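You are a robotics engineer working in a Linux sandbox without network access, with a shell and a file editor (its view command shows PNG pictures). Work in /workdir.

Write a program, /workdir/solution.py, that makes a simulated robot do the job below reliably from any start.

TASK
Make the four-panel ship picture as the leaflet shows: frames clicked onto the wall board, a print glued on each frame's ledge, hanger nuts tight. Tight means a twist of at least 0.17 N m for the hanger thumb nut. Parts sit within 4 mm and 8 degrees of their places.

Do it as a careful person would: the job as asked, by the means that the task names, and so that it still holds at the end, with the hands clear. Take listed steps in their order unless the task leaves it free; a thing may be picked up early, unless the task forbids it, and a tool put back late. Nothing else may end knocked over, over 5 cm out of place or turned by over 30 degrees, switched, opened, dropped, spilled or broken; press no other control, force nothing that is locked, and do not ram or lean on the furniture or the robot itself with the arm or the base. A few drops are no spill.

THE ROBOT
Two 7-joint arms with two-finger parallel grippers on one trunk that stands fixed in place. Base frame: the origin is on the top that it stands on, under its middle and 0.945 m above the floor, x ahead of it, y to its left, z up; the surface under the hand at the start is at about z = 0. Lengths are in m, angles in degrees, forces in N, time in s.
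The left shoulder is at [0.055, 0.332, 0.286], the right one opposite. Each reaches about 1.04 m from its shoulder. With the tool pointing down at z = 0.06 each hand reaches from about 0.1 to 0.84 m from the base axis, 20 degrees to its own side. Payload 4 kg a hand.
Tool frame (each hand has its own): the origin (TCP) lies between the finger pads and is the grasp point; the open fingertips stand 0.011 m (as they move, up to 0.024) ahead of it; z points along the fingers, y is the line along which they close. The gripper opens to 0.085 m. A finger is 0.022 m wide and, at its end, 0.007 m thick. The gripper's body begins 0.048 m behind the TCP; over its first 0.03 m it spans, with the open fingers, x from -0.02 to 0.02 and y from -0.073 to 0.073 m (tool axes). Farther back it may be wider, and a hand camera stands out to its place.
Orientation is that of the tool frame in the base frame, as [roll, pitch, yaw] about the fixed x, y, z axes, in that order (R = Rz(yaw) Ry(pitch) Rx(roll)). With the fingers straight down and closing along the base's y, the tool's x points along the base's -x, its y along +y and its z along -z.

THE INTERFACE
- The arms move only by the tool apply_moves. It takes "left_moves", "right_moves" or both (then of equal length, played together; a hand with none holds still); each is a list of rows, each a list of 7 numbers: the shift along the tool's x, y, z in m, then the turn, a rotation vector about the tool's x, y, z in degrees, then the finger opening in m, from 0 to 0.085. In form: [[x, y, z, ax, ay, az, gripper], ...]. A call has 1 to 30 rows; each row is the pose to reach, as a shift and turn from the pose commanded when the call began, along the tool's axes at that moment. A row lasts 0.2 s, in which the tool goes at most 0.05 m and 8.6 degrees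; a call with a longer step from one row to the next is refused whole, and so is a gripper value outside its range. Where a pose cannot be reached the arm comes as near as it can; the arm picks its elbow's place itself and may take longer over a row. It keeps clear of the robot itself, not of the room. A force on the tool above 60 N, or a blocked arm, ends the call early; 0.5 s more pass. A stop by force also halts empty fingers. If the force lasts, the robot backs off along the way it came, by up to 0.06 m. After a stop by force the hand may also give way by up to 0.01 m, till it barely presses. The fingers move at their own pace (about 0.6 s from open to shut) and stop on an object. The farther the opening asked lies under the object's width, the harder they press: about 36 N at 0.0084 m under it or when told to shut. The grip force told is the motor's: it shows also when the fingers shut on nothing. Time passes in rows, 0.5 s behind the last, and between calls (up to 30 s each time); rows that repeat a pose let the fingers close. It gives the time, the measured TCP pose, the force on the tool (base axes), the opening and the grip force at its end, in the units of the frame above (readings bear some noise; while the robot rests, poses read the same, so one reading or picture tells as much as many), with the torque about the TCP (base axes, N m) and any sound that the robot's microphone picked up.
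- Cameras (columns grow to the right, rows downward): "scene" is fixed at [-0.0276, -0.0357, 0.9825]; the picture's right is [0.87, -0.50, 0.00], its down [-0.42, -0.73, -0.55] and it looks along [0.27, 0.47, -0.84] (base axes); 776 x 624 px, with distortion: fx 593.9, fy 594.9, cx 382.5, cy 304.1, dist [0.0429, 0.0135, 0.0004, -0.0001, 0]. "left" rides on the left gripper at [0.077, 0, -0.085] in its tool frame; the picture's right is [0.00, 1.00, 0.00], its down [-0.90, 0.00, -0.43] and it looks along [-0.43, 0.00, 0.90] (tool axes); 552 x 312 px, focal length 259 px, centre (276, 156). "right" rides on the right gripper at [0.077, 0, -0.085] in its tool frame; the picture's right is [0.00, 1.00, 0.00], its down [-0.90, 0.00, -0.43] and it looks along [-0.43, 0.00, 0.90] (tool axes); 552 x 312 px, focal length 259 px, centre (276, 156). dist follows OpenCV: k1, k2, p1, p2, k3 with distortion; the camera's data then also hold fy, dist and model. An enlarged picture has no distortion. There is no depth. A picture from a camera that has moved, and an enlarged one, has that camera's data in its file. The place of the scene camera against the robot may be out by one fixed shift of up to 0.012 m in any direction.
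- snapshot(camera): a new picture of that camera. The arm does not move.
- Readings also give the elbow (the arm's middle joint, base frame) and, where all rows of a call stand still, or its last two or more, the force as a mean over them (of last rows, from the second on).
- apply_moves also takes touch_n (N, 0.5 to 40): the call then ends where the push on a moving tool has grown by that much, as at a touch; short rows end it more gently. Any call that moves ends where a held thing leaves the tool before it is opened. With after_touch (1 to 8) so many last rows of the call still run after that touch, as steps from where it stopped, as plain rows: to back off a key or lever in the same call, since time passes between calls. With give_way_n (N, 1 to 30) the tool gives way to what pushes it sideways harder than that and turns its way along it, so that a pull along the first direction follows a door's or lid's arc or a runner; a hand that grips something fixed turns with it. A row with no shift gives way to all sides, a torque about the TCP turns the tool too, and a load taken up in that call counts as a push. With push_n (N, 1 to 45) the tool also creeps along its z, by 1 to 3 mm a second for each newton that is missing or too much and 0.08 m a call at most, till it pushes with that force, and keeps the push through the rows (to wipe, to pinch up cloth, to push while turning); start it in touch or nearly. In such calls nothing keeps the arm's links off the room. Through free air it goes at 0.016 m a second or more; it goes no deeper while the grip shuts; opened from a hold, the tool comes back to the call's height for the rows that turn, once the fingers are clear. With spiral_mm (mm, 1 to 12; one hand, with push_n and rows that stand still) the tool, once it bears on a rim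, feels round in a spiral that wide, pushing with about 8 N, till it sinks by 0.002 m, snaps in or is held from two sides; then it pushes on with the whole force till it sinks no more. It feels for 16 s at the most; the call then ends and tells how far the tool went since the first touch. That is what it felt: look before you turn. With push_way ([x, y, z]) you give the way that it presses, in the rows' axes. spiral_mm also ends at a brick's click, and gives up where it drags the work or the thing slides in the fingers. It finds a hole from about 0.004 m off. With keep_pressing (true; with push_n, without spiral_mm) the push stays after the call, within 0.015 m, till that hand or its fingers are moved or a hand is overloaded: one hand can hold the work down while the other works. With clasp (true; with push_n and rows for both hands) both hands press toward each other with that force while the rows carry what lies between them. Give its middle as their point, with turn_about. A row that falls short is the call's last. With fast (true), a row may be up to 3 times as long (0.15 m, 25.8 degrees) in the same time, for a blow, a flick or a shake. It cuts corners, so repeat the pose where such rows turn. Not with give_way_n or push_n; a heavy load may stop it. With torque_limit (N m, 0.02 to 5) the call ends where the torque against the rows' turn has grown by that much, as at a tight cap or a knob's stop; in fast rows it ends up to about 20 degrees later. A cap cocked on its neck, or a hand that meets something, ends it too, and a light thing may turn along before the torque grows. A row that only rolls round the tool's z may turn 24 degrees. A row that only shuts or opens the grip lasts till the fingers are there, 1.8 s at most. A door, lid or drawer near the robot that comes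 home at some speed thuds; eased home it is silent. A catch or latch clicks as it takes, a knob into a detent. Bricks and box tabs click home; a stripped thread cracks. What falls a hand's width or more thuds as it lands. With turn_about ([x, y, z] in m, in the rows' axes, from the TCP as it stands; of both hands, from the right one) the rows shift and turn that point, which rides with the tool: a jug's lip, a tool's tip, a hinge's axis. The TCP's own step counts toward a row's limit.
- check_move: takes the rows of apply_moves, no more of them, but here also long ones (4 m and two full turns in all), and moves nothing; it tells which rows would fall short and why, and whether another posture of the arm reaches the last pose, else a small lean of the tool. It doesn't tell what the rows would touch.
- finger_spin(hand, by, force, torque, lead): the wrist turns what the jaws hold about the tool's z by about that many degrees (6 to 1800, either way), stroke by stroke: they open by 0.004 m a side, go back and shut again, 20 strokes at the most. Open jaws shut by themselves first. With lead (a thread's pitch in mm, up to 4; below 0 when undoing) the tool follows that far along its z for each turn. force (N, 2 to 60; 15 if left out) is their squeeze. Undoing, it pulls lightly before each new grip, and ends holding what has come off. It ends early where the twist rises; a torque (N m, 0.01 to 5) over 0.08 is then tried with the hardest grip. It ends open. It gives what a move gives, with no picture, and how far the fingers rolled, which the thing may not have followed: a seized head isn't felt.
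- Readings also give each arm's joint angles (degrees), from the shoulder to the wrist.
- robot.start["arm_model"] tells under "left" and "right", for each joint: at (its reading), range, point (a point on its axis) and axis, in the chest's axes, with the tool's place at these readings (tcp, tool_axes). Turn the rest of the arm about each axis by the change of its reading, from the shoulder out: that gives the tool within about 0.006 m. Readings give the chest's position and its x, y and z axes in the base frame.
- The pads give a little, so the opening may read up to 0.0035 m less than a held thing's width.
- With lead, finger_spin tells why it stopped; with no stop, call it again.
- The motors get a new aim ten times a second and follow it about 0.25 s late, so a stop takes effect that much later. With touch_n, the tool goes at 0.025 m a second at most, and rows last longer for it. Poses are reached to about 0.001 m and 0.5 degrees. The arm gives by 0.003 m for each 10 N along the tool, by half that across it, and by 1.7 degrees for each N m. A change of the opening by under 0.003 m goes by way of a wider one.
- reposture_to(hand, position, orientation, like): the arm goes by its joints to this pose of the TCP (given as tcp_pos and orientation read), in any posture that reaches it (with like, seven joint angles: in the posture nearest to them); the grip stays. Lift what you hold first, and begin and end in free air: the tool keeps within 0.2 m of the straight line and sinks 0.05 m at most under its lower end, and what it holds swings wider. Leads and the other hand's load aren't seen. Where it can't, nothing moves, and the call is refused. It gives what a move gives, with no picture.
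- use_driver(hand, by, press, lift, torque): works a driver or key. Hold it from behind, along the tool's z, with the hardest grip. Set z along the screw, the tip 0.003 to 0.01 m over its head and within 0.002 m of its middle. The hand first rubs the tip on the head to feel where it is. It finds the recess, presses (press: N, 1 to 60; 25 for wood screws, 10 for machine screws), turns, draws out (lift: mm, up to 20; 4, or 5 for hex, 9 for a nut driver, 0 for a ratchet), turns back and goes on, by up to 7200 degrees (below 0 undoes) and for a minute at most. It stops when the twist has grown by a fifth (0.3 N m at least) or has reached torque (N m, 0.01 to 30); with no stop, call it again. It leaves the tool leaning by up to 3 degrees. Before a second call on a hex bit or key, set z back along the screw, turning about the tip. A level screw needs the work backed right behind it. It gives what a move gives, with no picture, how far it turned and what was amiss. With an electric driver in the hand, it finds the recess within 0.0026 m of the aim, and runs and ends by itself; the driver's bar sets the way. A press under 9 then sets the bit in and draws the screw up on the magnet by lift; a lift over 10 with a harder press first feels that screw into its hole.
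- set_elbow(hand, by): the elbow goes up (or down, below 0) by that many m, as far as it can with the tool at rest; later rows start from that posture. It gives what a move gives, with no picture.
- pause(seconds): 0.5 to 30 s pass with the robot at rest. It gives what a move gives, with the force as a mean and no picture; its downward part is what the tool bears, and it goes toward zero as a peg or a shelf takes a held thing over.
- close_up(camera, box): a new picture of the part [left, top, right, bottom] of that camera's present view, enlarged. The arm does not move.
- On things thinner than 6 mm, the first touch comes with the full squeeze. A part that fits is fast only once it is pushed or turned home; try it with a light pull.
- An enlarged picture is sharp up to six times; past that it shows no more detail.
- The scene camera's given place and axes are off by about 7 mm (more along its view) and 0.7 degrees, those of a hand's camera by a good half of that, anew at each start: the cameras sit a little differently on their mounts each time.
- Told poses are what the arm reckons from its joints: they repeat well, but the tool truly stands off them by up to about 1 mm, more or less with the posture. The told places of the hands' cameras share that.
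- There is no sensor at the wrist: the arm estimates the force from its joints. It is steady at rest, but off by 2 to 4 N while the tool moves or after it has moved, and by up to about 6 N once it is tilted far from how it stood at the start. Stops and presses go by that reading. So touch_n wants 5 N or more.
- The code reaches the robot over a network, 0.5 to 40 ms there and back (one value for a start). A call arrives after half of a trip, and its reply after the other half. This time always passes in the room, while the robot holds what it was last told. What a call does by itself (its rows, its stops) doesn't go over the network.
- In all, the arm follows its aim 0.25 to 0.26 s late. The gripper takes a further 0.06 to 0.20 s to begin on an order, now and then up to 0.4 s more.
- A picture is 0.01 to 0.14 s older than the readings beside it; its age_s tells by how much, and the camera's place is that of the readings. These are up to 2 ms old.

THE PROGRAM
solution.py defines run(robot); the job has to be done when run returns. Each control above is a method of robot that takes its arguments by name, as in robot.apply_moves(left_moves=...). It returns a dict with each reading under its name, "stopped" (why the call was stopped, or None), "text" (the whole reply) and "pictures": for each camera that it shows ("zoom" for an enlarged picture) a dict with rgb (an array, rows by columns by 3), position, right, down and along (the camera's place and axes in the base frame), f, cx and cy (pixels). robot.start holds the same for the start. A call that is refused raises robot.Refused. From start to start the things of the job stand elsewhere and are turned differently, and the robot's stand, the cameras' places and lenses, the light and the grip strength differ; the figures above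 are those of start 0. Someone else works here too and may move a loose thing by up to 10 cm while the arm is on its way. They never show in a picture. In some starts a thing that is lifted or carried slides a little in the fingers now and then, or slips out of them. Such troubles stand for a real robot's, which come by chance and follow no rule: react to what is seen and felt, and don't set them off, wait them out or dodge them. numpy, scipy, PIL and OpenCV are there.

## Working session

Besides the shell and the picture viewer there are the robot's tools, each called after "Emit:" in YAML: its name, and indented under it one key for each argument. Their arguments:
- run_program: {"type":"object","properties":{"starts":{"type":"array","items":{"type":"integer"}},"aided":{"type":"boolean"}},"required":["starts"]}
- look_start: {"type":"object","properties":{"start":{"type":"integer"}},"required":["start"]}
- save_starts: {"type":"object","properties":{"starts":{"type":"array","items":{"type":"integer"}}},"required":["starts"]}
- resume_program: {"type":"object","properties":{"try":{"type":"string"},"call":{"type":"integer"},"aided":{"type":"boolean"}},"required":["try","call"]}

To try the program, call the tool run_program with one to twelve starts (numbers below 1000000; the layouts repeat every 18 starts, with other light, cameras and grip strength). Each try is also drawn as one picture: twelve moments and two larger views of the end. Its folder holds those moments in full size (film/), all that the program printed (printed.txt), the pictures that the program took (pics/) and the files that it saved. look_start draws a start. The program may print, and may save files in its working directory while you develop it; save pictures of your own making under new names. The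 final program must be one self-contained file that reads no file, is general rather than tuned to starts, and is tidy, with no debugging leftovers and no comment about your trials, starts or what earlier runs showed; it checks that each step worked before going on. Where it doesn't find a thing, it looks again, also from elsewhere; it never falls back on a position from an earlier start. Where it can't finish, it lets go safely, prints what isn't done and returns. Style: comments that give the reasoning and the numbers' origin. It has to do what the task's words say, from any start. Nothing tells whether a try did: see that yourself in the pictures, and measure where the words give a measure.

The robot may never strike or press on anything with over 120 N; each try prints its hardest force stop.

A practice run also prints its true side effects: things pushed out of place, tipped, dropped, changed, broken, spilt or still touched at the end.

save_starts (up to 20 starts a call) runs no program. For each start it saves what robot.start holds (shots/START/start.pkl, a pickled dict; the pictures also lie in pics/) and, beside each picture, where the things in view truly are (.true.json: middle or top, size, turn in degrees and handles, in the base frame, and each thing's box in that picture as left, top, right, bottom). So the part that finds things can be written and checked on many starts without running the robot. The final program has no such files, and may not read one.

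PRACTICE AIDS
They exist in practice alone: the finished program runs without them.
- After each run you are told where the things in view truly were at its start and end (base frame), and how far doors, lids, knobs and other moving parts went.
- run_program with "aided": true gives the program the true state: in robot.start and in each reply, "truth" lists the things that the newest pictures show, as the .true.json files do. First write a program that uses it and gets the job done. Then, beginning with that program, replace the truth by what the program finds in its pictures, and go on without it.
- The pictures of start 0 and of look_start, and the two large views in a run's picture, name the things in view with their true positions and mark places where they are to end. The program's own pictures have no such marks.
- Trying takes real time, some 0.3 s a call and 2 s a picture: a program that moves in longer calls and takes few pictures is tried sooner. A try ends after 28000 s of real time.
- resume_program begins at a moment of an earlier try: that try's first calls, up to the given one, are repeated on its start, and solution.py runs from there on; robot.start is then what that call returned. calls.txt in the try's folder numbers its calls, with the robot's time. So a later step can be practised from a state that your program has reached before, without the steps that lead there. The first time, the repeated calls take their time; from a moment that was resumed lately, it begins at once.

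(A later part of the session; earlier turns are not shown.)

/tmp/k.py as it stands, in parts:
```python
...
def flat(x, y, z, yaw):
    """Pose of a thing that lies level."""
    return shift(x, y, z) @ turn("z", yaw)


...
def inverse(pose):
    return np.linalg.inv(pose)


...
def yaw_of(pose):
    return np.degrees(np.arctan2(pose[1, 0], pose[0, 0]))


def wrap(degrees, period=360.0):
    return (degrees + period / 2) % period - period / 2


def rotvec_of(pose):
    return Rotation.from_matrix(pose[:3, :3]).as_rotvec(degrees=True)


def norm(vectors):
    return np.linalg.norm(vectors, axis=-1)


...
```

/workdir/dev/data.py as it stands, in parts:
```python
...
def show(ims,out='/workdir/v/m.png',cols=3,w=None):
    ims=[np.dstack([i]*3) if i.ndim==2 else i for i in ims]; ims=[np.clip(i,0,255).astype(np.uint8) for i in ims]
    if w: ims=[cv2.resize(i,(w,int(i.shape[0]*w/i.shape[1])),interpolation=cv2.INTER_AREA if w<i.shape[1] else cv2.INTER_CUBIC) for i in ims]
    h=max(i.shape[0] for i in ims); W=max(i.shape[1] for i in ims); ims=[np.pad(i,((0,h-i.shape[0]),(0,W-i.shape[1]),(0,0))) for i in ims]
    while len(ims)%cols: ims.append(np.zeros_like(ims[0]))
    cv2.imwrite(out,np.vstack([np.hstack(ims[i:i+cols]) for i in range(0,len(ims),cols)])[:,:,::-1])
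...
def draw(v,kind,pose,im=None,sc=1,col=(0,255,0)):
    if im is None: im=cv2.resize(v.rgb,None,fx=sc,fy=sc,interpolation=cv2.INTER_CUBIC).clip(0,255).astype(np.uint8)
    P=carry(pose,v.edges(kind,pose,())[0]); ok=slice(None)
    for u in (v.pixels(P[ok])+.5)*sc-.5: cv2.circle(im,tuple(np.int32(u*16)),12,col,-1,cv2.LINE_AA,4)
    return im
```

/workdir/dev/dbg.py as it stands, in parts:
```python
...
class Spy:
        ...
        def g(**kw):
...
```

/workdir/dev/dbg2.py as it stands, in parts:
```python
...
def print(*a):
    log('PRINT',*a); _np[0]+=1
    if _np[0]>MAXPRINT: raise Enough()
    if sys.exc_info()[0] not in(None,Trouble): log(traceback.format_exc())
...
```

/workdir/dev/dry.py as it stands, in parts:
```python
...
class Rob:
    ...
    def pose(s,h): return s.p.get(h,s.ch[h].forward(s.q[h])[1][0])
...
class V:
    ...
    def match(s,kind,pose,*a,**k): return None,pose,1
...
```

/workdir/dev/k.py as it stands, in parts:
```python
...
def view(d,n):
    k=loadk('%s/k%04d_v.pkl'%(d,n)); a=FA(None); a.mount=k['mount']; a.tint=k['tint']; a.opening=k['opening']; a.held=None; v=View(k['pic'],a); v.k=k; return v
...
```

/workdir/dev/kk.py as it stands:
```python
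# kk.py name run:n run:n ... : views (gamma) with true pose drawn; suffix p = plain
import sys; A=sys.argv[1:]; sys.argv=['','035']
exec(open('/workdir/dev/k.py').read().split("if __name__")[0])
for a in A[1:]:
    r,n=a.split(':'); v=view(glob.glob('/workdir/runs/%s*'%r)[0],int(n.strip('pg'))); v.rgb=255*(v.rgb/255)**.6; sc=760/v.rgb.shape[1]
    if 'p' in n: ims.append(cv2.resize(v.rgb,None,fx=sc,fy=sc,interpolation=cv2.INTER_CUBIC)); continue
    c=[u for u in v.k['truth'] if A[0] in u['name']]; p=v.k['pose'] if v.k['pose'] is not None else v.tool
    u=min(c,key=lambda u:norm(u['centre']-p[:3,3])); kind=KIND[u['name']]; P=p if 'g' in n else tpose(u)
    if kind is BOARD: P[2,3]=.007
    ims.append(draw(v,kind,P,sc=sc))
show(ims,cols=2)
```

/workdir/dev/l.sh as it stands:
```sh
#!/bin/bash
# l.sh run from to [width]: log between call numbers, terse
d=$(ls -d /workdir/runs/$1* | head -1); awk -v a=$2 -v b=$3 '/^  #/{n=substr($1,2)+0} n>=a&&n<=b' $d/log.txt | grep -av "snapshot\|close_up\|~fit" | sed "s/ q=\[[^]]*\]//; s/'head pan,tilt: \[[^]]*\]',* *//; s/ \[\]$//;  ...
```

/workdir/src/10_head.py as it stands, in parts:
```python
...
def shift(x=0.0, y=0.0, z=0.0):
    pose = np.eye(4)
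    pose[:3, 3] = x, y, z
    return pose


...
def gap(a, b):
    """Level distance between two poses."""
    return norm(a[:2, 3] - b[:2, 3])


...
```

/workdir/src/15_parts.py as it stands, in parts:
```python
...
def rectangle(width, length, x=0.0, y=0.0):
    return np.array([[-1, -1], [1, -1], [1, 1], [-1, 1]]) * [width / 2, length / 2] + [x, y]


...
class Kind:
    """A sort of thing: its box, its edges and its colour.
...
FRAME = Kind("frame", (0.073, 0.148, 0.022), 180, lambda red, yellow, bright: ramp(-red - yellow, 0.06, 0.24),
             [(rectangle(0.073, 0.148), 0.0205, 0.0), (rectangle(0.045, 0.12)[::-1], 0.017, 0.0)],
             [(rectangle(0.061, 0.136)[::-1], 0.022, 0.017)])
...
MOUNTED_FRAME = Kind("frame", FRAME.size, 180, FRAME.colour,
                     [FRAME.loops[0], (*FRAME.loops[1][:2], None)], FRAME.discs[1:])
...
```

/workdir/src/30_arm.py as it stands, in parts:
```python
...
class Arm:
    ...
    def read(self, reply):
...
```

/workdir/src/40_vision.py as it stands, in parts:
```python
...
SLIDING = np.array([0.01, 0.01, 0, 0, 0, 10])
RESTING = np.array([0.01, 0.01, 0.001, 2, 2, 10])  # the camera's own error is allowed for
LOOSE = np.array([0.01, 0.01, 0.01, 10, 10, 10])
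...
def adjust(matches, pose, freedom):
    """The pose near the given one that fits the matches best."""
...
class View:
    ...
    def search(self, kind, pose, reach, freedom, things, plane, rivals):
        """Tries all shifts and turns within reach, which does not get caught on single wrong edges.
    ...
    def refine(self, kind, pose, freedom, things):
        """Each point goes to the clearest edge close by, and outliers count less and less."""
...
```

```bash
cd /workdir; cat dev/t_mark.py; cat dev/k.py | head -40; sed -n 1,200p src/40_vision.py
```

```text
import sys; A=sys.argv[1:]; sys.argv=['','035']
exec(open('/workdir/dev/k.py').read().split("if __name__")[0])
import os,re,multiprocessing as mp
def cases():
    for f in sorted(glob.glob('/workdir/runs/039*/log.txt')+glob.glob('/workdir/runs/04*/log.txt')):
        L=open(f,errors='ignore').read().split('\n')
        for i,l in enumerate(L):
            if re.match(r'    ~(board_by_mark|mounted_frame) frame',l) and '#' in L[i-1]: yield os.path.dirname(f),int(re.search(r'#(\d+)',L[i-1])[1])
exec(open('/workdir/dev/t_mark_v.py').read())
def one(c):
    v=view(*c); g=v.k['pose']; u=min([u for u in v.k['truth'] if 'box frame' in u['name']],key=lambda u:norm(u['centre']-g[:3,3])); T=flat(*u['centre'],yaw_of(g)+wrap(u['yaw']-yaw_of(g),180))
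    rng=np.random.default_rng(c[1]); out=[]
    for f in V:
        r=[]
        for g2 in(g,g@flat(*rng.uniform(-.002,.002,2),0,rng.uniform(-1,1))):
            p,s=f(v,g2); r.append([*((inverse(T)@p)[:2,3]*1e3),yaw_of(inverse(T)@p),s])
        out.append(r)
    return out
if __name__=='__main__':
    cv2.setNumThreads(1); C=list(cases())
    with mp.Pool(2) as P: R=np.array(P.map(one,C))
    np.set_printoptions(precision=1)
    for i,f in enumerate(V):
        e=R[:,i].reshape(-1,4); print(f.__name__,'rms',np.sqrt((e[:,:3]**2).mean(0)).round(2).tolist(),'max',abs(e[:,:3]).max(0),'bad',(abs(e[:,1])>2.2).sum(),'of',len(e),'share min %.2f med %.2f'%(e[:,3].min(),np.median(e[:,3])))
    if A:
        for c,r in zip(C,R): print(os.path.basename(c[0])[9:],c[1],*[x[0,:2] for x in r])
# k.py run n n n : show logged views with the kind's model drawn where it was expected
exec(open('/workdir/dev/data.py').read())
d=glob.glob('/workdir/runs/%s*'%sys.argv[1])[0]; ims=[]
NAMES={k.name:k for k in(BOARD,FRAME,PRINT,HANGER,NUT,BOTTLE)}
def view(d,n):
    k=loadk('%s/k%04d_v.pkl'%(d,n)); a=FA(None); a.mount=k['mount']; a.tint=k['tint']; a.opening=k['opening']; a.held=None; v=View(k['pic'],a); v.k=k; return v
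if __name__=='__main__':
    for n in sys.argv[2:]:
        v=view(d,int(n.strip('p'))); ims.append(draw(v,NAMES[v.k['kind']],v.k['pose'],sc=700/v.rgb.shape[1]) if v.k['kind'] and 'p' not in n else cv2.resize(v.rgb,None,fx=700/v.rgb.shape[1],fy=700/v.rgb.shape[1],interpolation=cv2.INTER_CUBIC))
    show(ims,cols=2)


# ---------------------------------------------------------------- reading pictures

def nudge(step):
    """Pose of a shift and a rotation vector, six numbers."""
    return pose_of(step[:3], cv2.Rodrigues(np.radians(step[3:]))[0])


def level_axes(pose):
    """A thing's own axes as rows, the most upright one last."""
    return np.roll(np.eye(3), np.abs(pose[2, :3]).argmax() + 1, 1)


# How far a fit may be expected to change a pose: shifts along and turns about those axes.
SLIDING = np.array([0.01, 0.01, 0, 0, 0, 10])
RESTING = np.array([0.01, 0.01, 0.001, 2, 2, 10])  # the camera's own error is allowed for
LOOSE = np.array([0.01, 0.01, 0.01, 10, 10, 10])


def finger_boxes(tool, opening):
    """Boxes (pose, size) round the pads and their links, with 3 mm to spare."""
    half, tip = opening / 2, tip_ahead(opening)
    return [(tool @ shift(0, side * y, z), size) for side in (1, -1) for y, z, size in (
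        (half + 0.005, tip - 0.025, (0.028, 0.015, 0.056)), (half + 0.022, tip - 0.065, (0.04, 0.055, 0.06)))]


class Match:
    """Points on a thing's edges, and the lines in one picture that they were found on."""

    def __init__(self, view, points, weights, pixels, across, scale):
        self.view, self.points, self.weights, self.pixels, self.across = view, points, weights, pixels, across
        self.scale = scale  # pixels a metre

    def misses(self, pose, mount=None):
        return ((self.view.pixels(carry(pose, self.points), mount) - self.pixels) * self.across).sum(1)

    def errors(self, pose, mount=None):
        """Weighted misses, less what is let off.

        The arm's own error shifts a whole picture by some 0.3 mm, and by as much a thing seems to swell or
        shrink, as the light picks out the one or the other edge of its chamfers.
        """
        errors = self.misses(pose, mount) * self.weights
        slopes = np.c_[self.across, np.ones(len(errors))] * self.weights[:, None] * 0.0003 * self.scale
        slip = np.linalg.solve(slopes.T @ slopes + np.eye(3), slopes.T @ errors)
        return np.r_[errors - slopes @ slip, slip]


# share is that of the thing's edges that were found at the pose; merit also weighs how strong they are.
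Fit = namedtuple("Fit", "matches pose share merit", defaults=([], None, 0.0, 0.0))


def best_of(fits):
    return max(fits, key=lambda fit: fit.merit, default=Fit())


def adjust(matches, pose, freedom):
    """The pose near the given one that fits the matches best."""
    def errors(step):
        moved = pose @ nudge(step * freedom)
        return np.concatenate([step] + [m.errors(moved) for m in matches])

    return pose @ nudge(least_squares(errors, np.zeros(6), method="lm").x * freedom)


class View:
    """A picture of a hand camera."""

    def __init__(self, picture, arm):
        self.rgb = picture["rgb"].astype(np.float32)
        axes = Rotation.from_matrix(np.column_stack([picture[k] for k in ("right", "down", "along")]))
        self.told = pose_of(picture["position"], axes.as_matrix())
        self.focal, self.centre = picture["f"], np.array([picture["cx"], picture["cy"]]) - 0.5
        self.arm, self.tool = arm, self.told @ inverse(CAMERA)
        self.fingers = finger_boxes(self.tool, arm.opening)
        self.load = [] if arm.held is None else [(self.tool @ arm.held.pose, arm.held.size + 0.006)]

    @property
    def eye(self):
        return (self.told @ self.arm.mount)[:3, 3]

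    def pixels(self, points, mount=None):
        seen = carry(inverse(self.told @ (self.arm.mount if mount is None else mount)), points)
        return self.centre + self.focal * seen[..., :2] / np.maximum(seen[..., 2:], 1e-3)

    def sample(self, image, pixels):
        pixels = pixels.astype(np.float32)
        return cv2.remap(image, pixels[..., 0], pixels[..., 1], cv2.INTER_LINEAR, borderMode=cv2.BORDER_REPLICATE)

    def shows(self, points, things=()):
        """Whether points are in the picture, and hidden neither by the hand nor by the things."""
        pixels = self.pixels(points)
        shown = ((pixels > 2) & (pixels < np.array(self.rgb.shape[1::-1]) - 3)).all(-1)
        for pose, size in self.fingers + self.load + [(t.pose, t.size - 0.001) for t in things]:
            eye = carry(inverse(pose), self.eye)
            way = carry(inverse(pose), points) - eye + 1e-9
            a, b = ((side * np.array(size) / 2 - eye) / way for side in (-1, 1))
            shown &= np.maximum(np.minimum(a, b).max(-1), 0) > np.minimum(np.maximum(a, b).min(-1), 1)
        return shown

    def hues(self, rgb):
        """Red - green, green - blue and brightness, all against the bench's colour."""
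        rgb = (rgb + 4) / self.arm.tint
        bright = rgb.mean(-1)
        return (rgb[..., 0] - rgb[..., 1]) / bright, (rgb[..., 1] - rgb[..., 2]) / bright, bright

    def colours(self, points):
        return self.hues(self.sample(self.rgb, self.pixels(points)))

    def plan(self, z, step, things=()):
        """A level grid of points over the bench, and which of them show something else than the things."""
        x, y = np.meshgrid(np.arange(-0.08, 0.66, step), self.eye[1] + np.arange(-0.4, 0.4, step))
        points = np.dstack([x, y, np.full(x.shape, z)])
        return points, self.shows(self.eye + (points - self.eye) * self.eye[2] / (self.eye[2] - z), things)

    def bench_colour(self):
        """The commonest hue at the bench's height is the bench's own."""
        points, shown = self.plan(0, 0.008)
        rgb = self.sample(self.rgb, self.pixels(points))[shown] + 4
        hue = np.diff(np.log(rgb))
        count = (norm(hue[:, None] - hue[None, ::11]) < 0.03).sum(0)
        return np.median(rgb[norm(hue - hue[::11][count.argmax()]) < 0.04], 0)

    def candidates(self, kind, things):
        """(contrast, pose) wherever a patch of the kind's shape and colour stands out, best first."""
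        step = np.clip(kind.radius / 20, 0.0016, 0.005)
        points, shown = self.plan(kind.rests_at + kind.loops[0][1], step, things)
        rating = kind.colour(*self.colours(points))
        rating = np.where(shown, rating, np.median(rating[shown])).astype(np.float32)
        half = int((kind.radius + 0.012) / step) + 1
        rating = cv2.copyMakeBorder(rating, *[half] * 4, cv2.BORDER_CONSTANT, value=float(np.median(rating)))
        yaws = np.arange(0, kind.period, np.clip(np.degrees(1.2 * step / kind.radius), 1.5, 15))
        contrast = []
        for yaw in yaws:
            patch, around = np.zeros((2, 2 * half + 1, 2 * half + 1), np.uint8)
            for i, (corners, _, _) in sorted(enumerate(kind.loops), key=lambda l: -np.ptp(l[1][0])):
                outline = np.int32((corners @ turn("z", yaw)[:2, :2].T / step + half) * 16)
                cv2.fillPoly(patch, [outline], int(i == 0), shift=4)
            around = cv2.dilate(patch, np.ones((3, 3)), iterations=int(0.008 / step) + 1) - patch
            contrast.append(cv2.matchTemplate(rating, np.float32(patch / patch.sum() - around / around.sum()), cv2.TM_CCORR))
        best = np.max(contrast, 0)
        peaks = np.argwhere((best == ndimage.maximum_filter(best, int(kind.size[:2].min() / step))) & (best > 0.3))
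        return sorted(((best[i, j], flat(*points[i, j, :2], kind.rests_at + kind.size[2] / 2,
                                         yaws[np.argmax([c[i, j] for c in contrast])]))
                       for i, j in peaks), key=lambda c: -c[0])

    def edges(self, kind, pose, things):
        """Points, directions and worth of the thing's edges that show, in its own frame."""
        edges = kind.edges(carry(inverse(pose), self.eye), self.focal)
        shown = self.shows(carry(pose, edges[0]), things)
        return [each[shown] for each in edges]

    def profiles(self, kind, pose, reach, things):
        """Samples across the thing's visible edges, as far as reach to each side.

        Gives the edge points as a Match, the offsets in pixels and the contrast at each of them.
        """
        points, tangents, worth = self.edges(kind, pose, things)
        if len(points) < 12:
            raise Trouble("the %s is not in sight" % kind.name)
        pixels = self.pixels(carry(pose, points))
        along = self.pixels(carry(pose, points + 1e-4 * tangents)) - pixels
        across = along[:, ::-1] * [1, -1] / norm(along)[:, None]
        scale = self.focal / np.median(norm(carry(pose, points) - self.eye))
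        step = max(reach * scale / 15, 0.25)
        blur = max(min(step, kind.blur * scale), 0.8)
        fine = int(np.ceil(step / blur))  # samples a step; the strongest around a step stands for it
        offsets = np.arange(-15 * fine, 15 * fine + 1) * step / fine
        colours = self.sample(cv2.GaussianBlur(self.rgb, (0, 0), blur),
                              pixels[:, None] + offsets[:, None] * across[:, None])
        colours = ndimage.gaussian_filter1d(colours, 0.5 / step, axis=1, mode="nearest") if step < 1 else colours
        contrast = norm(np.gradient(colours, step / fine / blur, axis=1)) / (colours.mean((1, 2))[:, None] + 40)
        if kind is PRINT and reach > 0.004:  # waves and the rest's rim look like its ends: go by where the blue begins
            blue = np.gradient(printed(*self.hues(colours)), step / fine / blur, axis=1)
            contrast = 0.04 * np.tanh(contrast / 0.1) + 0.3 * np.maximum(blue, 0)
        contrast = ndimage.maximum_filter1d(contrast, int(1.5 * fine) | 1, axis=1)
        return Match(self, points, worth, pixels, across, scale), offsets[::fine], contrast[:, ::fine]

    def search(self, kind, pose, reach, freedom, things, plane, rivals):
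        """Tries all shifts and turns within reach, which does not get caught on single wrong edges.

        It runs along the first two rows of plane, in the thing's frame, and about the third; or else in the
        level and in depth. Gives the best pose, and up to so many rivals: a frame's rim and ledge also fit
        fairly well on one another.
        """
        sight, deep = carry(inverse(pose), self.eye), plane is None and freedom[:3].min() > RESTING[2]
        axes = level_axes(pose) if plane is None else plane
        steps = np.c_[np.vstack([axes[:2], 0 * UP, 3 * sight / norm(sight)]),
                      np.outer([0, 0, np.degrees(1 / kind.radius), 0], axes[2])] * (freedom > 0) * reach / 9
        grid = np.array(list(itertools.product(range(-9, 10), range(-9, 10), range(-5, 6),
                                               range(-3, 4) if deep else [0])), np.float32)
        match, offsets, contrast = self.profiles(kind, pose, 1.5 * reach, things)
        few = np.arange(0, len(contrast), len(contrast) // 150 + 1)
        slopes = np.float32([match.misses(pose @ nudge(s))[few] for s in steps] / (offsets[1] - offsets[0]))
        index = np.clip(np.rint(grid @ slopes).astype(np.int32) + 15, 0, 30)
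        score = np.tanh(contrast / 0.08)[few, index] @ np.sqrt(match.weights[few]) * (1 - 0.002 * norm(grid))
        poses, enough = [], 0.88 * score.max()
        while len(poses) < rivals + 1 and score.max() >= enough:
            best = grid[score.argmax()]
```

```bash
cd /workdir; sed -n 200,330p src/40_vision.py; cat dev/t_mark_v.py; grep -a "board_by_mark frame" runs/04[01]*/log.txt | sed 's/.*start//; s/log.txt: *~board_by_mark frame//' | awk '{print}' | python -c "
import sys,re,numpy as np
R=[]
for l in sys.stdin:
    m=re.search(r'share=([\d.]+)/([\d.]+) d=\[([^]]*)\].*truth \[([^]]*)\]',l)
    if m: R.append([float(m[1]),float(m[2])]+eval(m[3]+',').__class__(eval(m[3]))[:2].__class__(eval(m[3]))[:2].__add__(eval(m[4])[:2]).__class__.__call__(list(eval(m[3])[:2])+list(eval(m[4])[:2])).__class__.__call__(eval(m[3])[:2]+eval(m[4])[:2]).__iter__().__reduce__()[1][0].__class__.__call__([]).__class__([]).__class__ and [] if 0 else [float(m[1]),float(m[2]),*eval(m[3])[:2],*eval(m[4])[:2]])
R=np.array(R); print(len(R)); print(np.percentile(np.abs(R),[0,5,50,95,100],axis=0).round(2)); print(R[np.abs(R[:,4:]).max(1)>2])
"
```

```text
            best = grid[score.argmax()]
            poses.append(pose @ nudge(best @ steps))
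            score[norm((grid - best)[:, :2] @ steps[:2, :3]) < max(0.003, reach / 3)] = -1
        if reach / 3 < max(0.001, 1.5 / match.scale):
            return poses
        return [self.search(kind, pose, reach / 3, freedom, things, plane, 0)[0] for pose in poses]

    def refine(self, kind, pose, freedom, things):
        """Each point goes to the clearest edge close by, and outliers count less and less."""
        for reach in (0.004, 0.002, 0.001, 0.0005):
            match, offsets, contrast = self.profiles(kind, pose, reach, things)
            left, middle, right = contrast[:, :-2], contrast[:, 1:-1], contrast[:, 2:]
            clear = np.tanh(middle / 0.07) * (middle > left) * (middle >= right)
            near = 1 / (1 + (4 * offsets[1:-1] / offsets[-1]) ** 2)
            at = np.arange(len(clear)), (clear * near).argmax(1)
            bend = np.minimum(left - 2 * middle + right, -1e-9)[at]
            found = offsets[1:-1][at[1]] + (offsets[1] - offsets[0]) * np.clip((left - right)[at] / bend / 2, -1, 1)
            match.pixels = match.pixels + found[:, None] * match.across
            # Neighbouring points err together: a picture counts as 30 of them, each good to half a pixel.
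            worth = match.weights
            match.weights = worth * clear[at] * near[at[1]] * 2 * np.sqrt(30 / max(worth.sum(), 60))
            pose = adjust([match], pose, freedom)
        close = np.abs(match.misses(pose)) < max(1.25, 0.00025 * match.scale)  # the chamfers leave that much doubt
        good = close & (clear[at] > 0) & (middle[at] > kind.faintest)
        # Short edges tell as much as long ones: a point counts the less, the more others run the same way.
        worth = worth / ((match.across @ match.across.T) ** 2 @ worth + 0.05 * worth.sum())
        return Fit([match], pose, *np.average([good, good * np.tanh(middle[at] / 0.15)], 1, worth))

    def match(self, kind, pose, reach, freedom=LOOSE, things=(), plane=None):
        """The Fit of a thing's edges, within reach of where the pose has them."""
        freedom = (freedom.reshape(2, 3) @ level_axes(pose)).ravel()
        freedom[5] *= not isinstance(kind, Round)  # its turn does not show
        guesses = self.search(kind, pose, reach, freedom, things, plane, 2)
        return best_of(self.refine(kind, guess, freedom, things) for guess in guesses)

    @cached_property
    def features(self):
        """Pixels that can be told again in other pictures, and their looks."""
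        grey = cv2.cvtColor(np.uint8(255 * (self.rgb / 255) ** 0.6), cv2.COLOR_RGB2GRAY)  # the prints are dark
        keys, looks = cv2.SIFT_create(contrastThreshold=0.015, enable_precise_upscale=True).detectAndCompute(grey, None)
        return np.reshape([key.pt for key in keys], (-1, 2)), looks if keys else np.zeros((0, 128), np.float32)

    def marks(self, pose):
        """The features on the print that lies there, as points in its own frame, and their looks."""
        pixels, looks = self.features
        camera = inverse(pose) @ self.told @ self.arm.mount
        rays = np.c_[pixels - self.centre, np.full(len(pixels), self.focal)] @ camera[:3, :3].T
        points = camera[:3, 3] + rays * (PRINT.size[2] / 2 - camera[2, 3]) / rays[:, 2:]
        on_it = (np.abs(points[:, :2]) < PRINT.size[:2] / 2 - 0.003).all(1) & self.shows(carry(pose, points))
        return points[on_it], looks[on_it]

    def trace(self, marks):
        """Finds a print by the marks of its picture, however it lies. Gives the match and the pose."""
        pixels, looks = self.features
        pairs = [(points[best.queryIdx], pixels[best.trainIdx])
                 for points, known in marks if len(points) and len(pixels) > 1
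                 for best, second in cv2.BFMatcher().knnMatch(known, looks, 2) if best.distance < 0.8 * second.distance]
        if len(pairs) < 10:
            raise Trouble("the print's picture does not show")
        points, pixels = (np.array(each) for each in zip(*pairs))
        mapping, agree = cv2.findHomography(points[:, :2], pixels, cv2.RANSAC, 2.5, maxIters=10000)
        agree = [] if mapping is None else agree.ravel() > 0
        points, pixels = points[agree], pixels[agree]
        if len(np.unique(np.rint(pixels / 4), axis=0)) < 8:
            raise Trouble("too little of the print's picture shows")
        _, axis, place = cv2.solvePnP(points, (pixels - self.centre) / self.focal, np.eye(3), None, flags=cv2.SOLVEPNP_SQPNP)
        pose = self.told @ self.arm.mount @ pose_of(place.ravel(), cv2.Rodrigues(axis)[0])
        # A point is as good as two edges that cross; like these, all of them count as 30.
        match = Match(self, points.repeat(2, 0), np.full(2 * len(points), np.sqrt(30 / max(len(points), 30))),
                      pixels.repeat(2, 0), np.tile(np.eye(2), (len(points), 1)), self.focal / norm(place.ravel()))
        if np.abs(match.misses(pose)).mean() > 1.5:
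            raise Trouble("the print's marks do not agree")
        return match, pose

    def locate(self, thing, pose, reach, freedom=LOOSE, things=(), plane=None):
        """Like match, but a print whose picture is known is found by that, and what is out of sight fits nothing."""
        try:
            if not thing.traceable:
                return self.match(thing.kind, pose, reach, freedom, things, plane)
            marks, pose = self.trace(thing.marks)
            matches = [marks] + self.match(thing.kind, pose, 0.001, LOOSE / 10, things).matches
            return Fit(matches, adjust(matches, pose, LOOSE), 1.0, 1.0)
        except Trouble:
            return Fit(pose=pose)

    def motif(self, pose):
        """Which print lies there, and its pose with y to the sky, which is smoother and darker than the sea."""
        x, y = np.meshgrid(np.linspace(-0.025, 0.025, 13), np.linspace(-0.06, 0.06, 30))
        red, yellow, bright = self.colours(carry(pose, np.dstack([x, y, np.full(x.shape, 0.0025)])))
        red, blue = red * bright, -yellow * bright  # glare adds white, which leaves these as they are
        surf = np.abs(np.diff(bright, 2, axis=0)) * bright[1:-1]
        if surf[:10].mean() < surf[-10:].mean():
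            pose, blue = pose @ turn("z", 180), blue[::-1]
        # The ship covers 34 % of the stern print and 12 % of the bow print. The middle of the wave print
        # is as blue as its sky, that of the rock print a third as blue.
        sky = np.median(blue[19:])
        ship, grey = (red > 0.3 * sky).mean(), np.median(blue[10:17]) < 0.7 * sky
        return ("stern" if ship > 0.22 else "bow" if ship > 0.05 else "rock" if grey else "wave") + " print", pose

    def dabs(self, pose):
        """How many white dabs show on the long ledges of the frame that lies there."""
        x, y = np.meshgrid((-0.0265, 0.0265), np.arange(-0.066, 0.066, 0.001))
        points = carry(pose, np.dstack([x, y, np.full(x.shape, 0.008)]))
        bright = self.colours(points)[2]
        white = (bright - ndimage.grey_opening(bright, (16, 1)) > 0.25) & self.shows(points)
        return ndimage.label(ndimage.binary_opening(white, np.ones((4, 1))), [[0, 1, 0]] * 3)[1]
def K(foot,clips,outfoot=0.0):
    return Kind("frame", FRAME.size, 180, None,[(rectangle(0.073, 0.148), 0.0205, outfoot), (rectangle(0.045, 0.12)[::-1], 0.017, foot)]+[(rectangle(0.0443,0.0183,0,y),.0057,None) for y in(-.0505,.0505) if clips],[(rectangle(0.061, 0.136)[::-1], 0.022, 0.017)])
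def L(v,k,g,r=.005,f=SLIDING): x=v.locate(Thing(k,g),g,r,f); return x.pose,x.share
def cur(v,g): return L(v,FRAME,g)
def rest(v,g): return L(v,FRAME,g,f=RESTING)
KB=K(.0057,False); KN=K(None,False); KC=K(None,True); KD=K(None,True,None); KE=K(None,False,None)
def foot57(v,g): return L(v,KB,g)
def nofoot(v,g): return L(v,KN,g)
def clips(v,g): return L(v,KC,g)
def clips2(v,g): return L(v,KD,g)
def clips_ref(v,g): return L(v,KE,L(v,KD,g)[0],.001)
V=[cur,rest,foot57,nofoot,clips,clips2,clips_ref]
def nofoot_rest(v,g): return L(v,KN,g,f=RESTING)
def tops(v,g): return L(v,KE,g)
def tops_rest(v,g): return L(v,KE,g,f=RESTING)
def nofoot8(v,g): return L(v,KN,g,.008)
def nofoot_rest8(v,g): return L(v,KN,g,.008,RESTING)
def clips28(v,g): return L(v,KD,g,.008)
def clips2r8(v,g): return L(v,KD,g,.008,RESTING)
V=[nofoot_rest,tops,tops_rest,nofoot8,nofoot_rest8,clips28,clips2r8]
69
[[0.63 0.45 0.   0.   0.   0.  ]
 [0.72 0.48 0.04 0.04 0.1  0.04]
 [0.87 0.62 0.7  0.7  0.6  0.7 ]
 [0.93 0.73 2.12 2.36 1.9  1.92]
 [0.94 0.74 2.7  4.1  4.8  2.8 ]]
[[ 0.75  0.45 -1.1   1.3  -1.9   2.2 ]
 [ 0.76  0.45 -1.6   1.3  -0.7   2.8 ]
 [ 0.68  0.53  2.7   4.    4.8  -1.  ]
 [ 0.71  0.48 -0.3   0.1  -2.7  -0.4 ]
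 [ 0.76  0.5  -1.6   1.8  -2.6  -0.2 ]]
```

```bash
cd /workdir; OMP_NUM_THREADS=1 python dev/kk.py frame 041_start185:276g 041_start185:276 041_start185:276p; dev/l.sh 041_start185 268 300 150 | grep -av "^  #"
```

```text
    ~inspect stern print from [414,99,20] True | vs truth [0,0.1,-0.5] yaw -0.4 tilt 0/0
    ~seek rock print [0.413,0.187,0.02]
    ~inspect rock print from [413,187,20] True | vs truth [0.1,0.4,-0.5] yaw -0.4 tilt 0/0
    ~board_by_mark frame n=385 share=0.68/0.53 d=[2.7,4.0,0.0] r=[0,0,0.0] | vs truth [4.8,-1.0,0.0] yaw -0.3 tilt 0/0
    ~pick rock print at [0.414,0.189,0.02] left cost 25 tilt 12 final True
    ~reach_for print n=122 share=0.93/0.74 d=[0,-0.8,-1.3] r=[-0.1,0.4,-0.0] | vs truth [-1.1,-0.3,-1.5] yaw -0.3 tilt 0/0
    ~reach_for print n=122 share=0.96/0.74 d=[0,0.3,0.3] r=[-0.1,0.3,-0.1] | vs truth [-0.1,-0.1,-0.2] yaw -0.4 tilt 0/0
    ~see_load print n=84 share=0.96/0.77 d=[-0.1,0.1,-0.2] r=[-0.3,-0.2,0.1] | vs truth [0.2,-0.2,0.3] yaw -0.3 tilt 1/1
    ~true_up ([0,0.1,-0.2],[0,0,-0.1]) -> ([0.0,0.1,-0.2],[0,0,-0.1])
    ~inspect rock print from [301,636,34] True | vs truth [0.2,-0.6,2.5] yaw -0.7 tilt 0/2
STEP 8 press the rock print call 296 t 0
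    ~feel high 1.6
```

View /workdir/v/m.png

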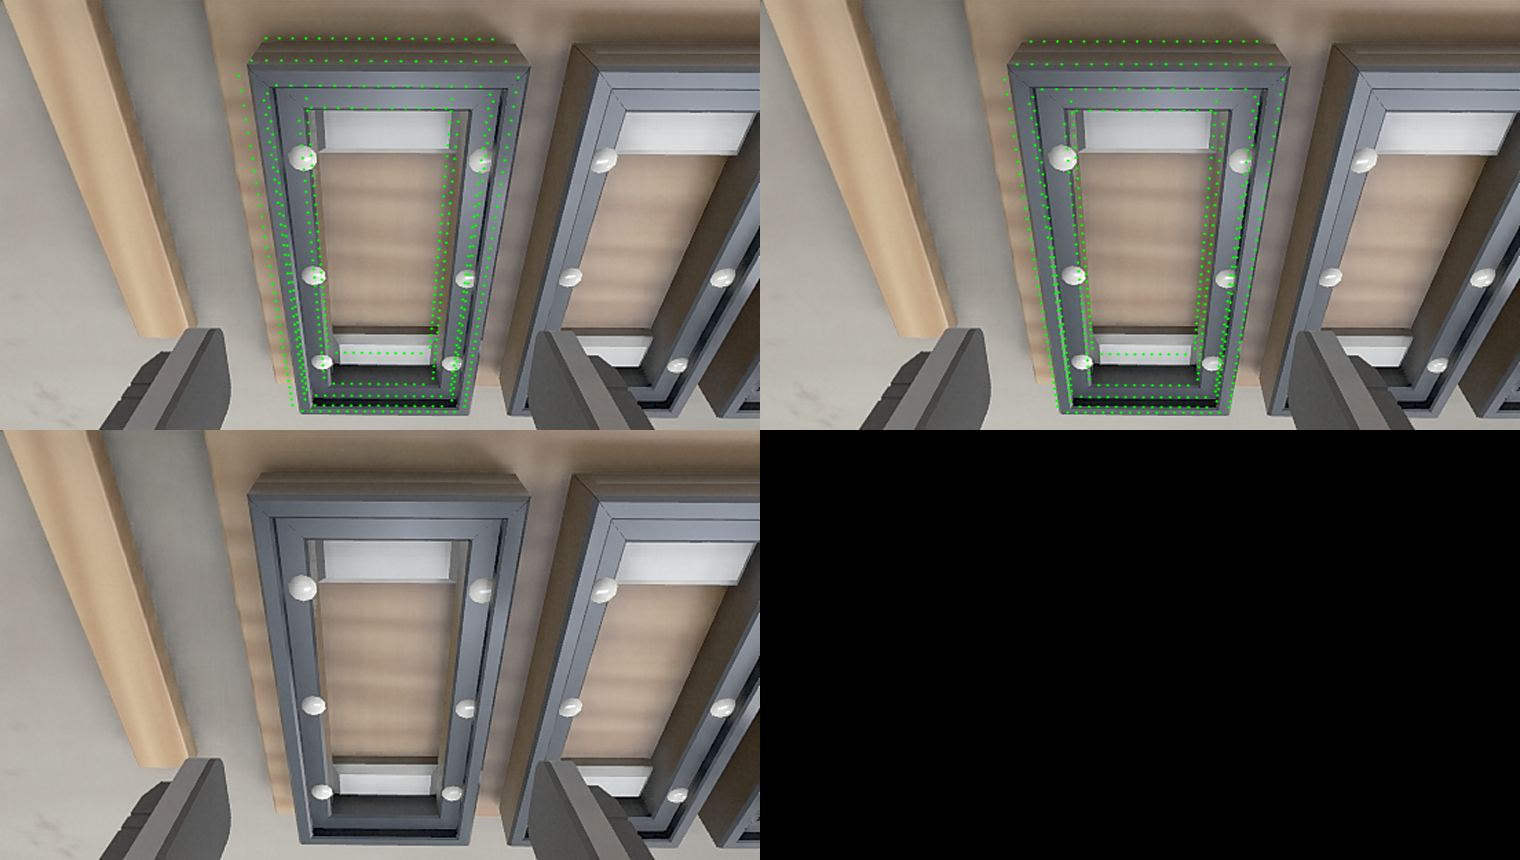

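```bash
cd /workdir; cat > dev/t1.py <<'E'
import sys; sys.argv=['','035']
exec(open('/workdir/dev/k.py').read().split("if __name__")[0])
v=view('/workdir/runs/041_start185',276); g=v.k['pose']
u=min([u for u in v.k['truth'] if 'box frame' in u['name']],key=lambda u:norm(u['centre']-g[:3,3])); T=flat(*u['centre'],yaw_of(g)+wrap(u['yaw']-yaw_of(g),180))
K=MOUNTED_FRAME
def rep(t,f): print(t,np.round((inverse(T)@f.pose)[:3,3]*1e3,1),round(yaw_of(inverse(T)@f.pose),1),np.round(rotvec_of(inverse(T)@f.pose),1),'%.2f %.2f'%(f.share,f.merit))
print((inverse(T)@g)[:3,3])
for F,n in((SLIDING,'S'),(RESTING,'R'),(LOOSE,'L')):
    for p in v.search(K,g,.005,F,(),None,2): print(np.round((inverse(T)@p)[:3,3]*1e3,1)); rep(n,v.refine(K,p,F,()))
    rep(n+' from truth',v.refine(K,T,F,()))
ims.append(draw(v,K,v.match(K,g,.005,SLIDING).pose,sc=1.6)); ims.append(draw(v,K,v.refine(K,T,SLIDING,()).pose,sc=1.6)); show(ims,cols=2)
E
OMP_NUM_THREADS=1 python dev/t1.py
```

```text
[-0.0017  0.0008  0.    ]
[ 1.1 -0.1  0. ]
S [0.9 0.5 0. ] -0.3 [ 0.   0.  -0.3] 0.73 0.52
[1.1 4.5 0. ]
S [1.  4.8 0. ] -0.3 [ 0.   0.  -0.3] 0.68 0.53
S from truth [ 0.5 -0.1  0. ] 0.0 [0. 0. 0.] 0.80 0.58
[ 1.1 -0.1  0. ]
R [0.9 0.1 0.5] -0.3 [-0.2 -0.2 -0.3] 0.92 0.70
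[1.1 4.5 0. ]
R [1.  4.9 0.3] -0.3 [ 0.1 -0.2 -0.3] 0.67 0.52
R from truth [ 0.5 -0.1  0.1] 0.1 [-0.1 -1.   0.1] 0.82 0.59
[0.9 0.2 0.9]
L [0.9 0.  0.6] -0.3 [-0.3 -0.2 -0.3] 0.90 0.68
L from truth [ 0.6 -0.1  0.1] 0.1 [-0.1 -1.1  0.1] 0.82 0.59
```

View /workdir/v/m.png

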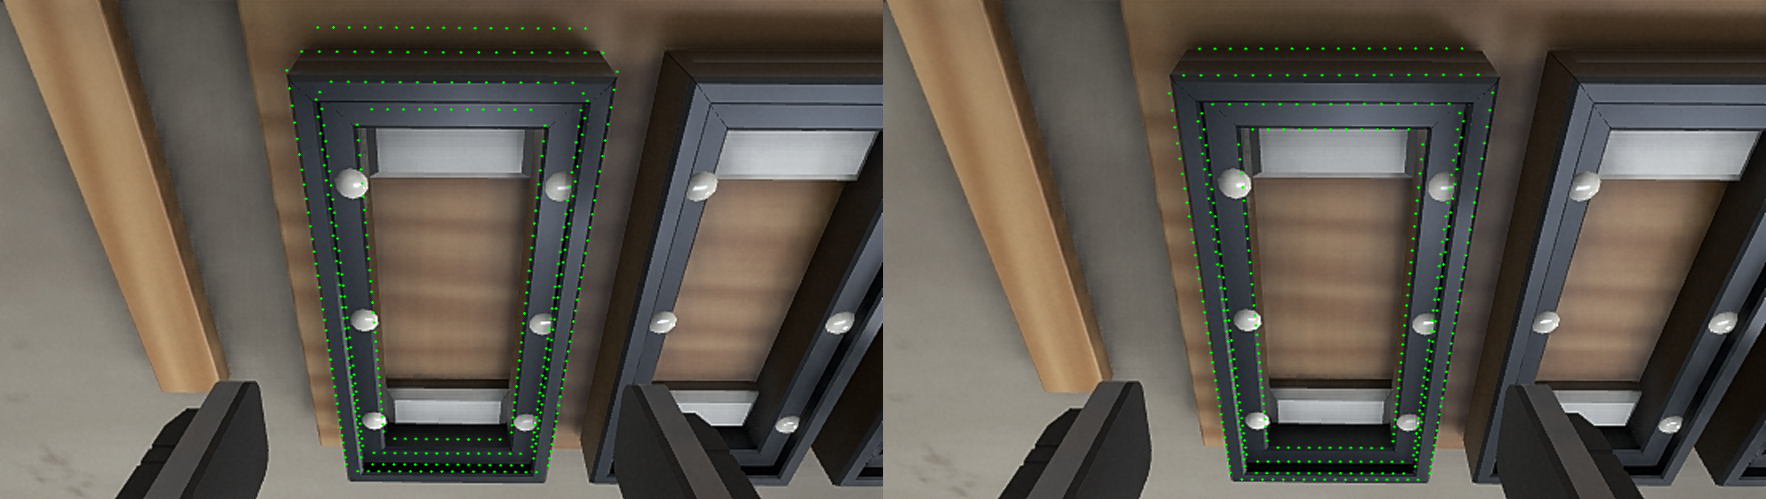

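```bash
cd /workdir; cat > dev/t_mark_v.py <<'E'
K=MOUNTED_FRAME
def cur(v,g): x=v.match(K,g,.005,SLIDING); return x.pose,x.share
def rest(v,g): x=v.match(K,g,.005,RESTING); return x.pose,x.share
def rest_adj(v,g):
    x=v.match(K,g,.005,RESTING); return adjust(x.matches,flat(*x.pose[:2,3],g[2,3],yaw_of(x.pose)),SLIDING),x.share
def margin(v,g):
    x=v.match(K,g,.005,RESTING); w=max(v.refine(K,x.pose@shift(0,d),RESTING,()).merit for d in(-.0055,.0055)); return x.pose,x.merit-w
def margin_s(v,g):
    x=v.match(K,g,.005,SLIDING); w=max(v.refine(K,x.pose@shift(0,d),SLIDING,()).merit for d in(-.0055,.0055)); return x.pose,x.merit-w
V=[cur,rest,rest_adj,margin,margin_s]
E
time OMP_NUM_THREADS=1 python dev/t_mark.py
```

```text
cur rms [0.99, 0.99, 0.34] max [2.8 4.8 0.9] bad 6 of 194 share min 0.63 med 0.86
rest rms [1.0, 0.89, 0.34] max [2.8 2.7 1. ] bad 4 of 194 share min 0.65 med 0.88
rest_adj rms [0.99, 0.92, 0.34] max [2.8 2.8 1. ] bad 4 of 194 share min 0.65 med 0.88
margin rms [1.0, 0.89, 0.34] max [2.8 2.7 1. ] bad 4 of 194 share min -0.01 med 0.09
margin_s rms [0.99, 0.97, 0.34] max [2.8 4.8 0.9] bad 5 of 194 share min -0.05 med 0.14
real	0m36.533s
user	1m5.789s
sys	0m2.585s
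```

```bash
cd /workdir; cat > dev/t_mark_v.py <<'E'
K=MOUNTED_FRAME
def M(v,g,F,K=K,key=lambda f:f.merit):
    x=v.match(K,g,.005,F); R=[v.refine(K,x.pose@shift(a,b),F,()) for a,b in((0,-.0055),(0,.0055),(0,.004),(0,-.004),(.005,0),(-.005,0))]
    return x.pose,key(x)-max([key(r) for r in R if gap(r.pose,x.pose)>.003],default=0)
def m_rest(v,g): return M(v,g,RESTING)
def m_slide(v,g): return M(v,g,SLIDING)
def m_rest_share(v,g): return M(v,g,RESTING,key=lambda f:f.share)
KC=Kind("frame", FRAME.size, 180, None,[*MOUNTED_FRAME.loops]+[(rectangle(0.0443,0.0183,0,y),.0057,None) for y in(-.0505,.0505)],FRAME.discs[1:])
def m_clips(v,g): return M(v,g,RESTING,KC)
V=[m_rest,m_slide,m_rest_share,m_clips]
E
sed -i "s/'share min %.2f med %.2f'%(e\[:,3\].min(),np.median(e\[:,3\]))/'score pct',np.percentile(e[:,3],[0,2,5,10,50]).round(2).tolist()/" dev/t_mark.py; time OMP_NUM_THREADS=1 python dev/t_mark.py
```

```text
m_rest rms [1.0, 0.91, 0.34] max [2.8 2.7 1. ] bad 5 of 194 score pct [-0.01, 0.02, 0.04, 0.04, 0.09]
m_slide rms [0.99, 1.08, 0.34] max [2.8 6.7 0.9] bad 6 of 194 score pct [-0.05, -0.01, 0.01, 0.04, 0.12]
m_rest_share rms [1.0, 0.89, 0.34] max [2.8 2.7 1. ] bad 4 of 194 score pct [-0.04, -0.01, 0.02, 0.04, 0.09]
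m_clips rms [1.0, 0.89, 0.34] max [2.8 2.3 1. ] bad 5 of 194 score pct [0.03, 0.04, 0.06, 0.07, 0.14]
real	1m15.508s
user	2m20.441s
sys	0m1.926s
```

```bash
cd /workdir; cat >> dev/t_mark_v.py <<'E'
KW=Kind("frame", FRAME.size, 180, None,[MOUNTED_FRAME.loops[1]]+[(rectangle(0.0443,0.0183,0,y),.0057,None) for y in(-.0505,.0505)]); KW.radius=FRAME.radius
def m_window(v,g): return M(v,g,RESTING,KW)
KO=Kind("frame", FRAME.size, 180, None,[*MOUNTED_FRAME.loops]+[(rectangle(0.0443,0.0183,0,y),.0057,None) for y in(-.0505,.0505)])
def m_norim(v,g): return M(v,g,RESTING,KO)
KP=Kind("frame", FRAME.size, 180, None,[*MOUNTED_FRAME.loops]+[(rectangle(0.0443,0.0183,0,y),.0057,0.0) for y in(-.0505,.0505)])
def m_norim_foot(v,g): return M(v,g,RESTING,KP)
def two(v,g):
    x=v.match(K,v.match(KO,g,.005,RESTING).pose,.001,RESTING); return x.pose,x.share
def two_w(v,g):
    x=v.match(K,v.match(KW,g,.005,RESTING).pose,.002,RESTING); return x.pose,x.share
V=[m_window,m_norim,m_norim_foot,two,two_w]
E
time OMP_NUM_THREADS=1 python dev/t_mark.py
```

```text
m_window rms [1.52, 1.22, 0.76] max [8.6 3.1 2.4] bad 14 of 194 score pct [0.0, 0.04, 0.07, 0.09, 0.13]
m_norim rms [1.0, 0.89, 0.35] max [2.9 2.1 1. ] bad 0 of 194 score pct [-0.0, 0.05, 0.06, 0.09, 0.13]
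m_norim_foot rms [1.0, 0.96, 0.35] max [2.9 3.6 1. ] bad 4 of 194 score pct [0.02, 0.04, 0.07, 0.09, 0.14]
two rms [1.0, 0.91, 0.34] max [2.9 2.6 1. ] bad 6 of 194 score pct [0.65, 0.77, 0.79, 0.8, 0.88]
two_w rms [1.24, 1.23, 0.38] max [7.2 3.9 1.2] bad 14 of 194 score pct [0.4, 0.71, 0.74, 0.77, 0.88]
real	1m2.030s
user	1m54.698s
sys	0m2.198s
```

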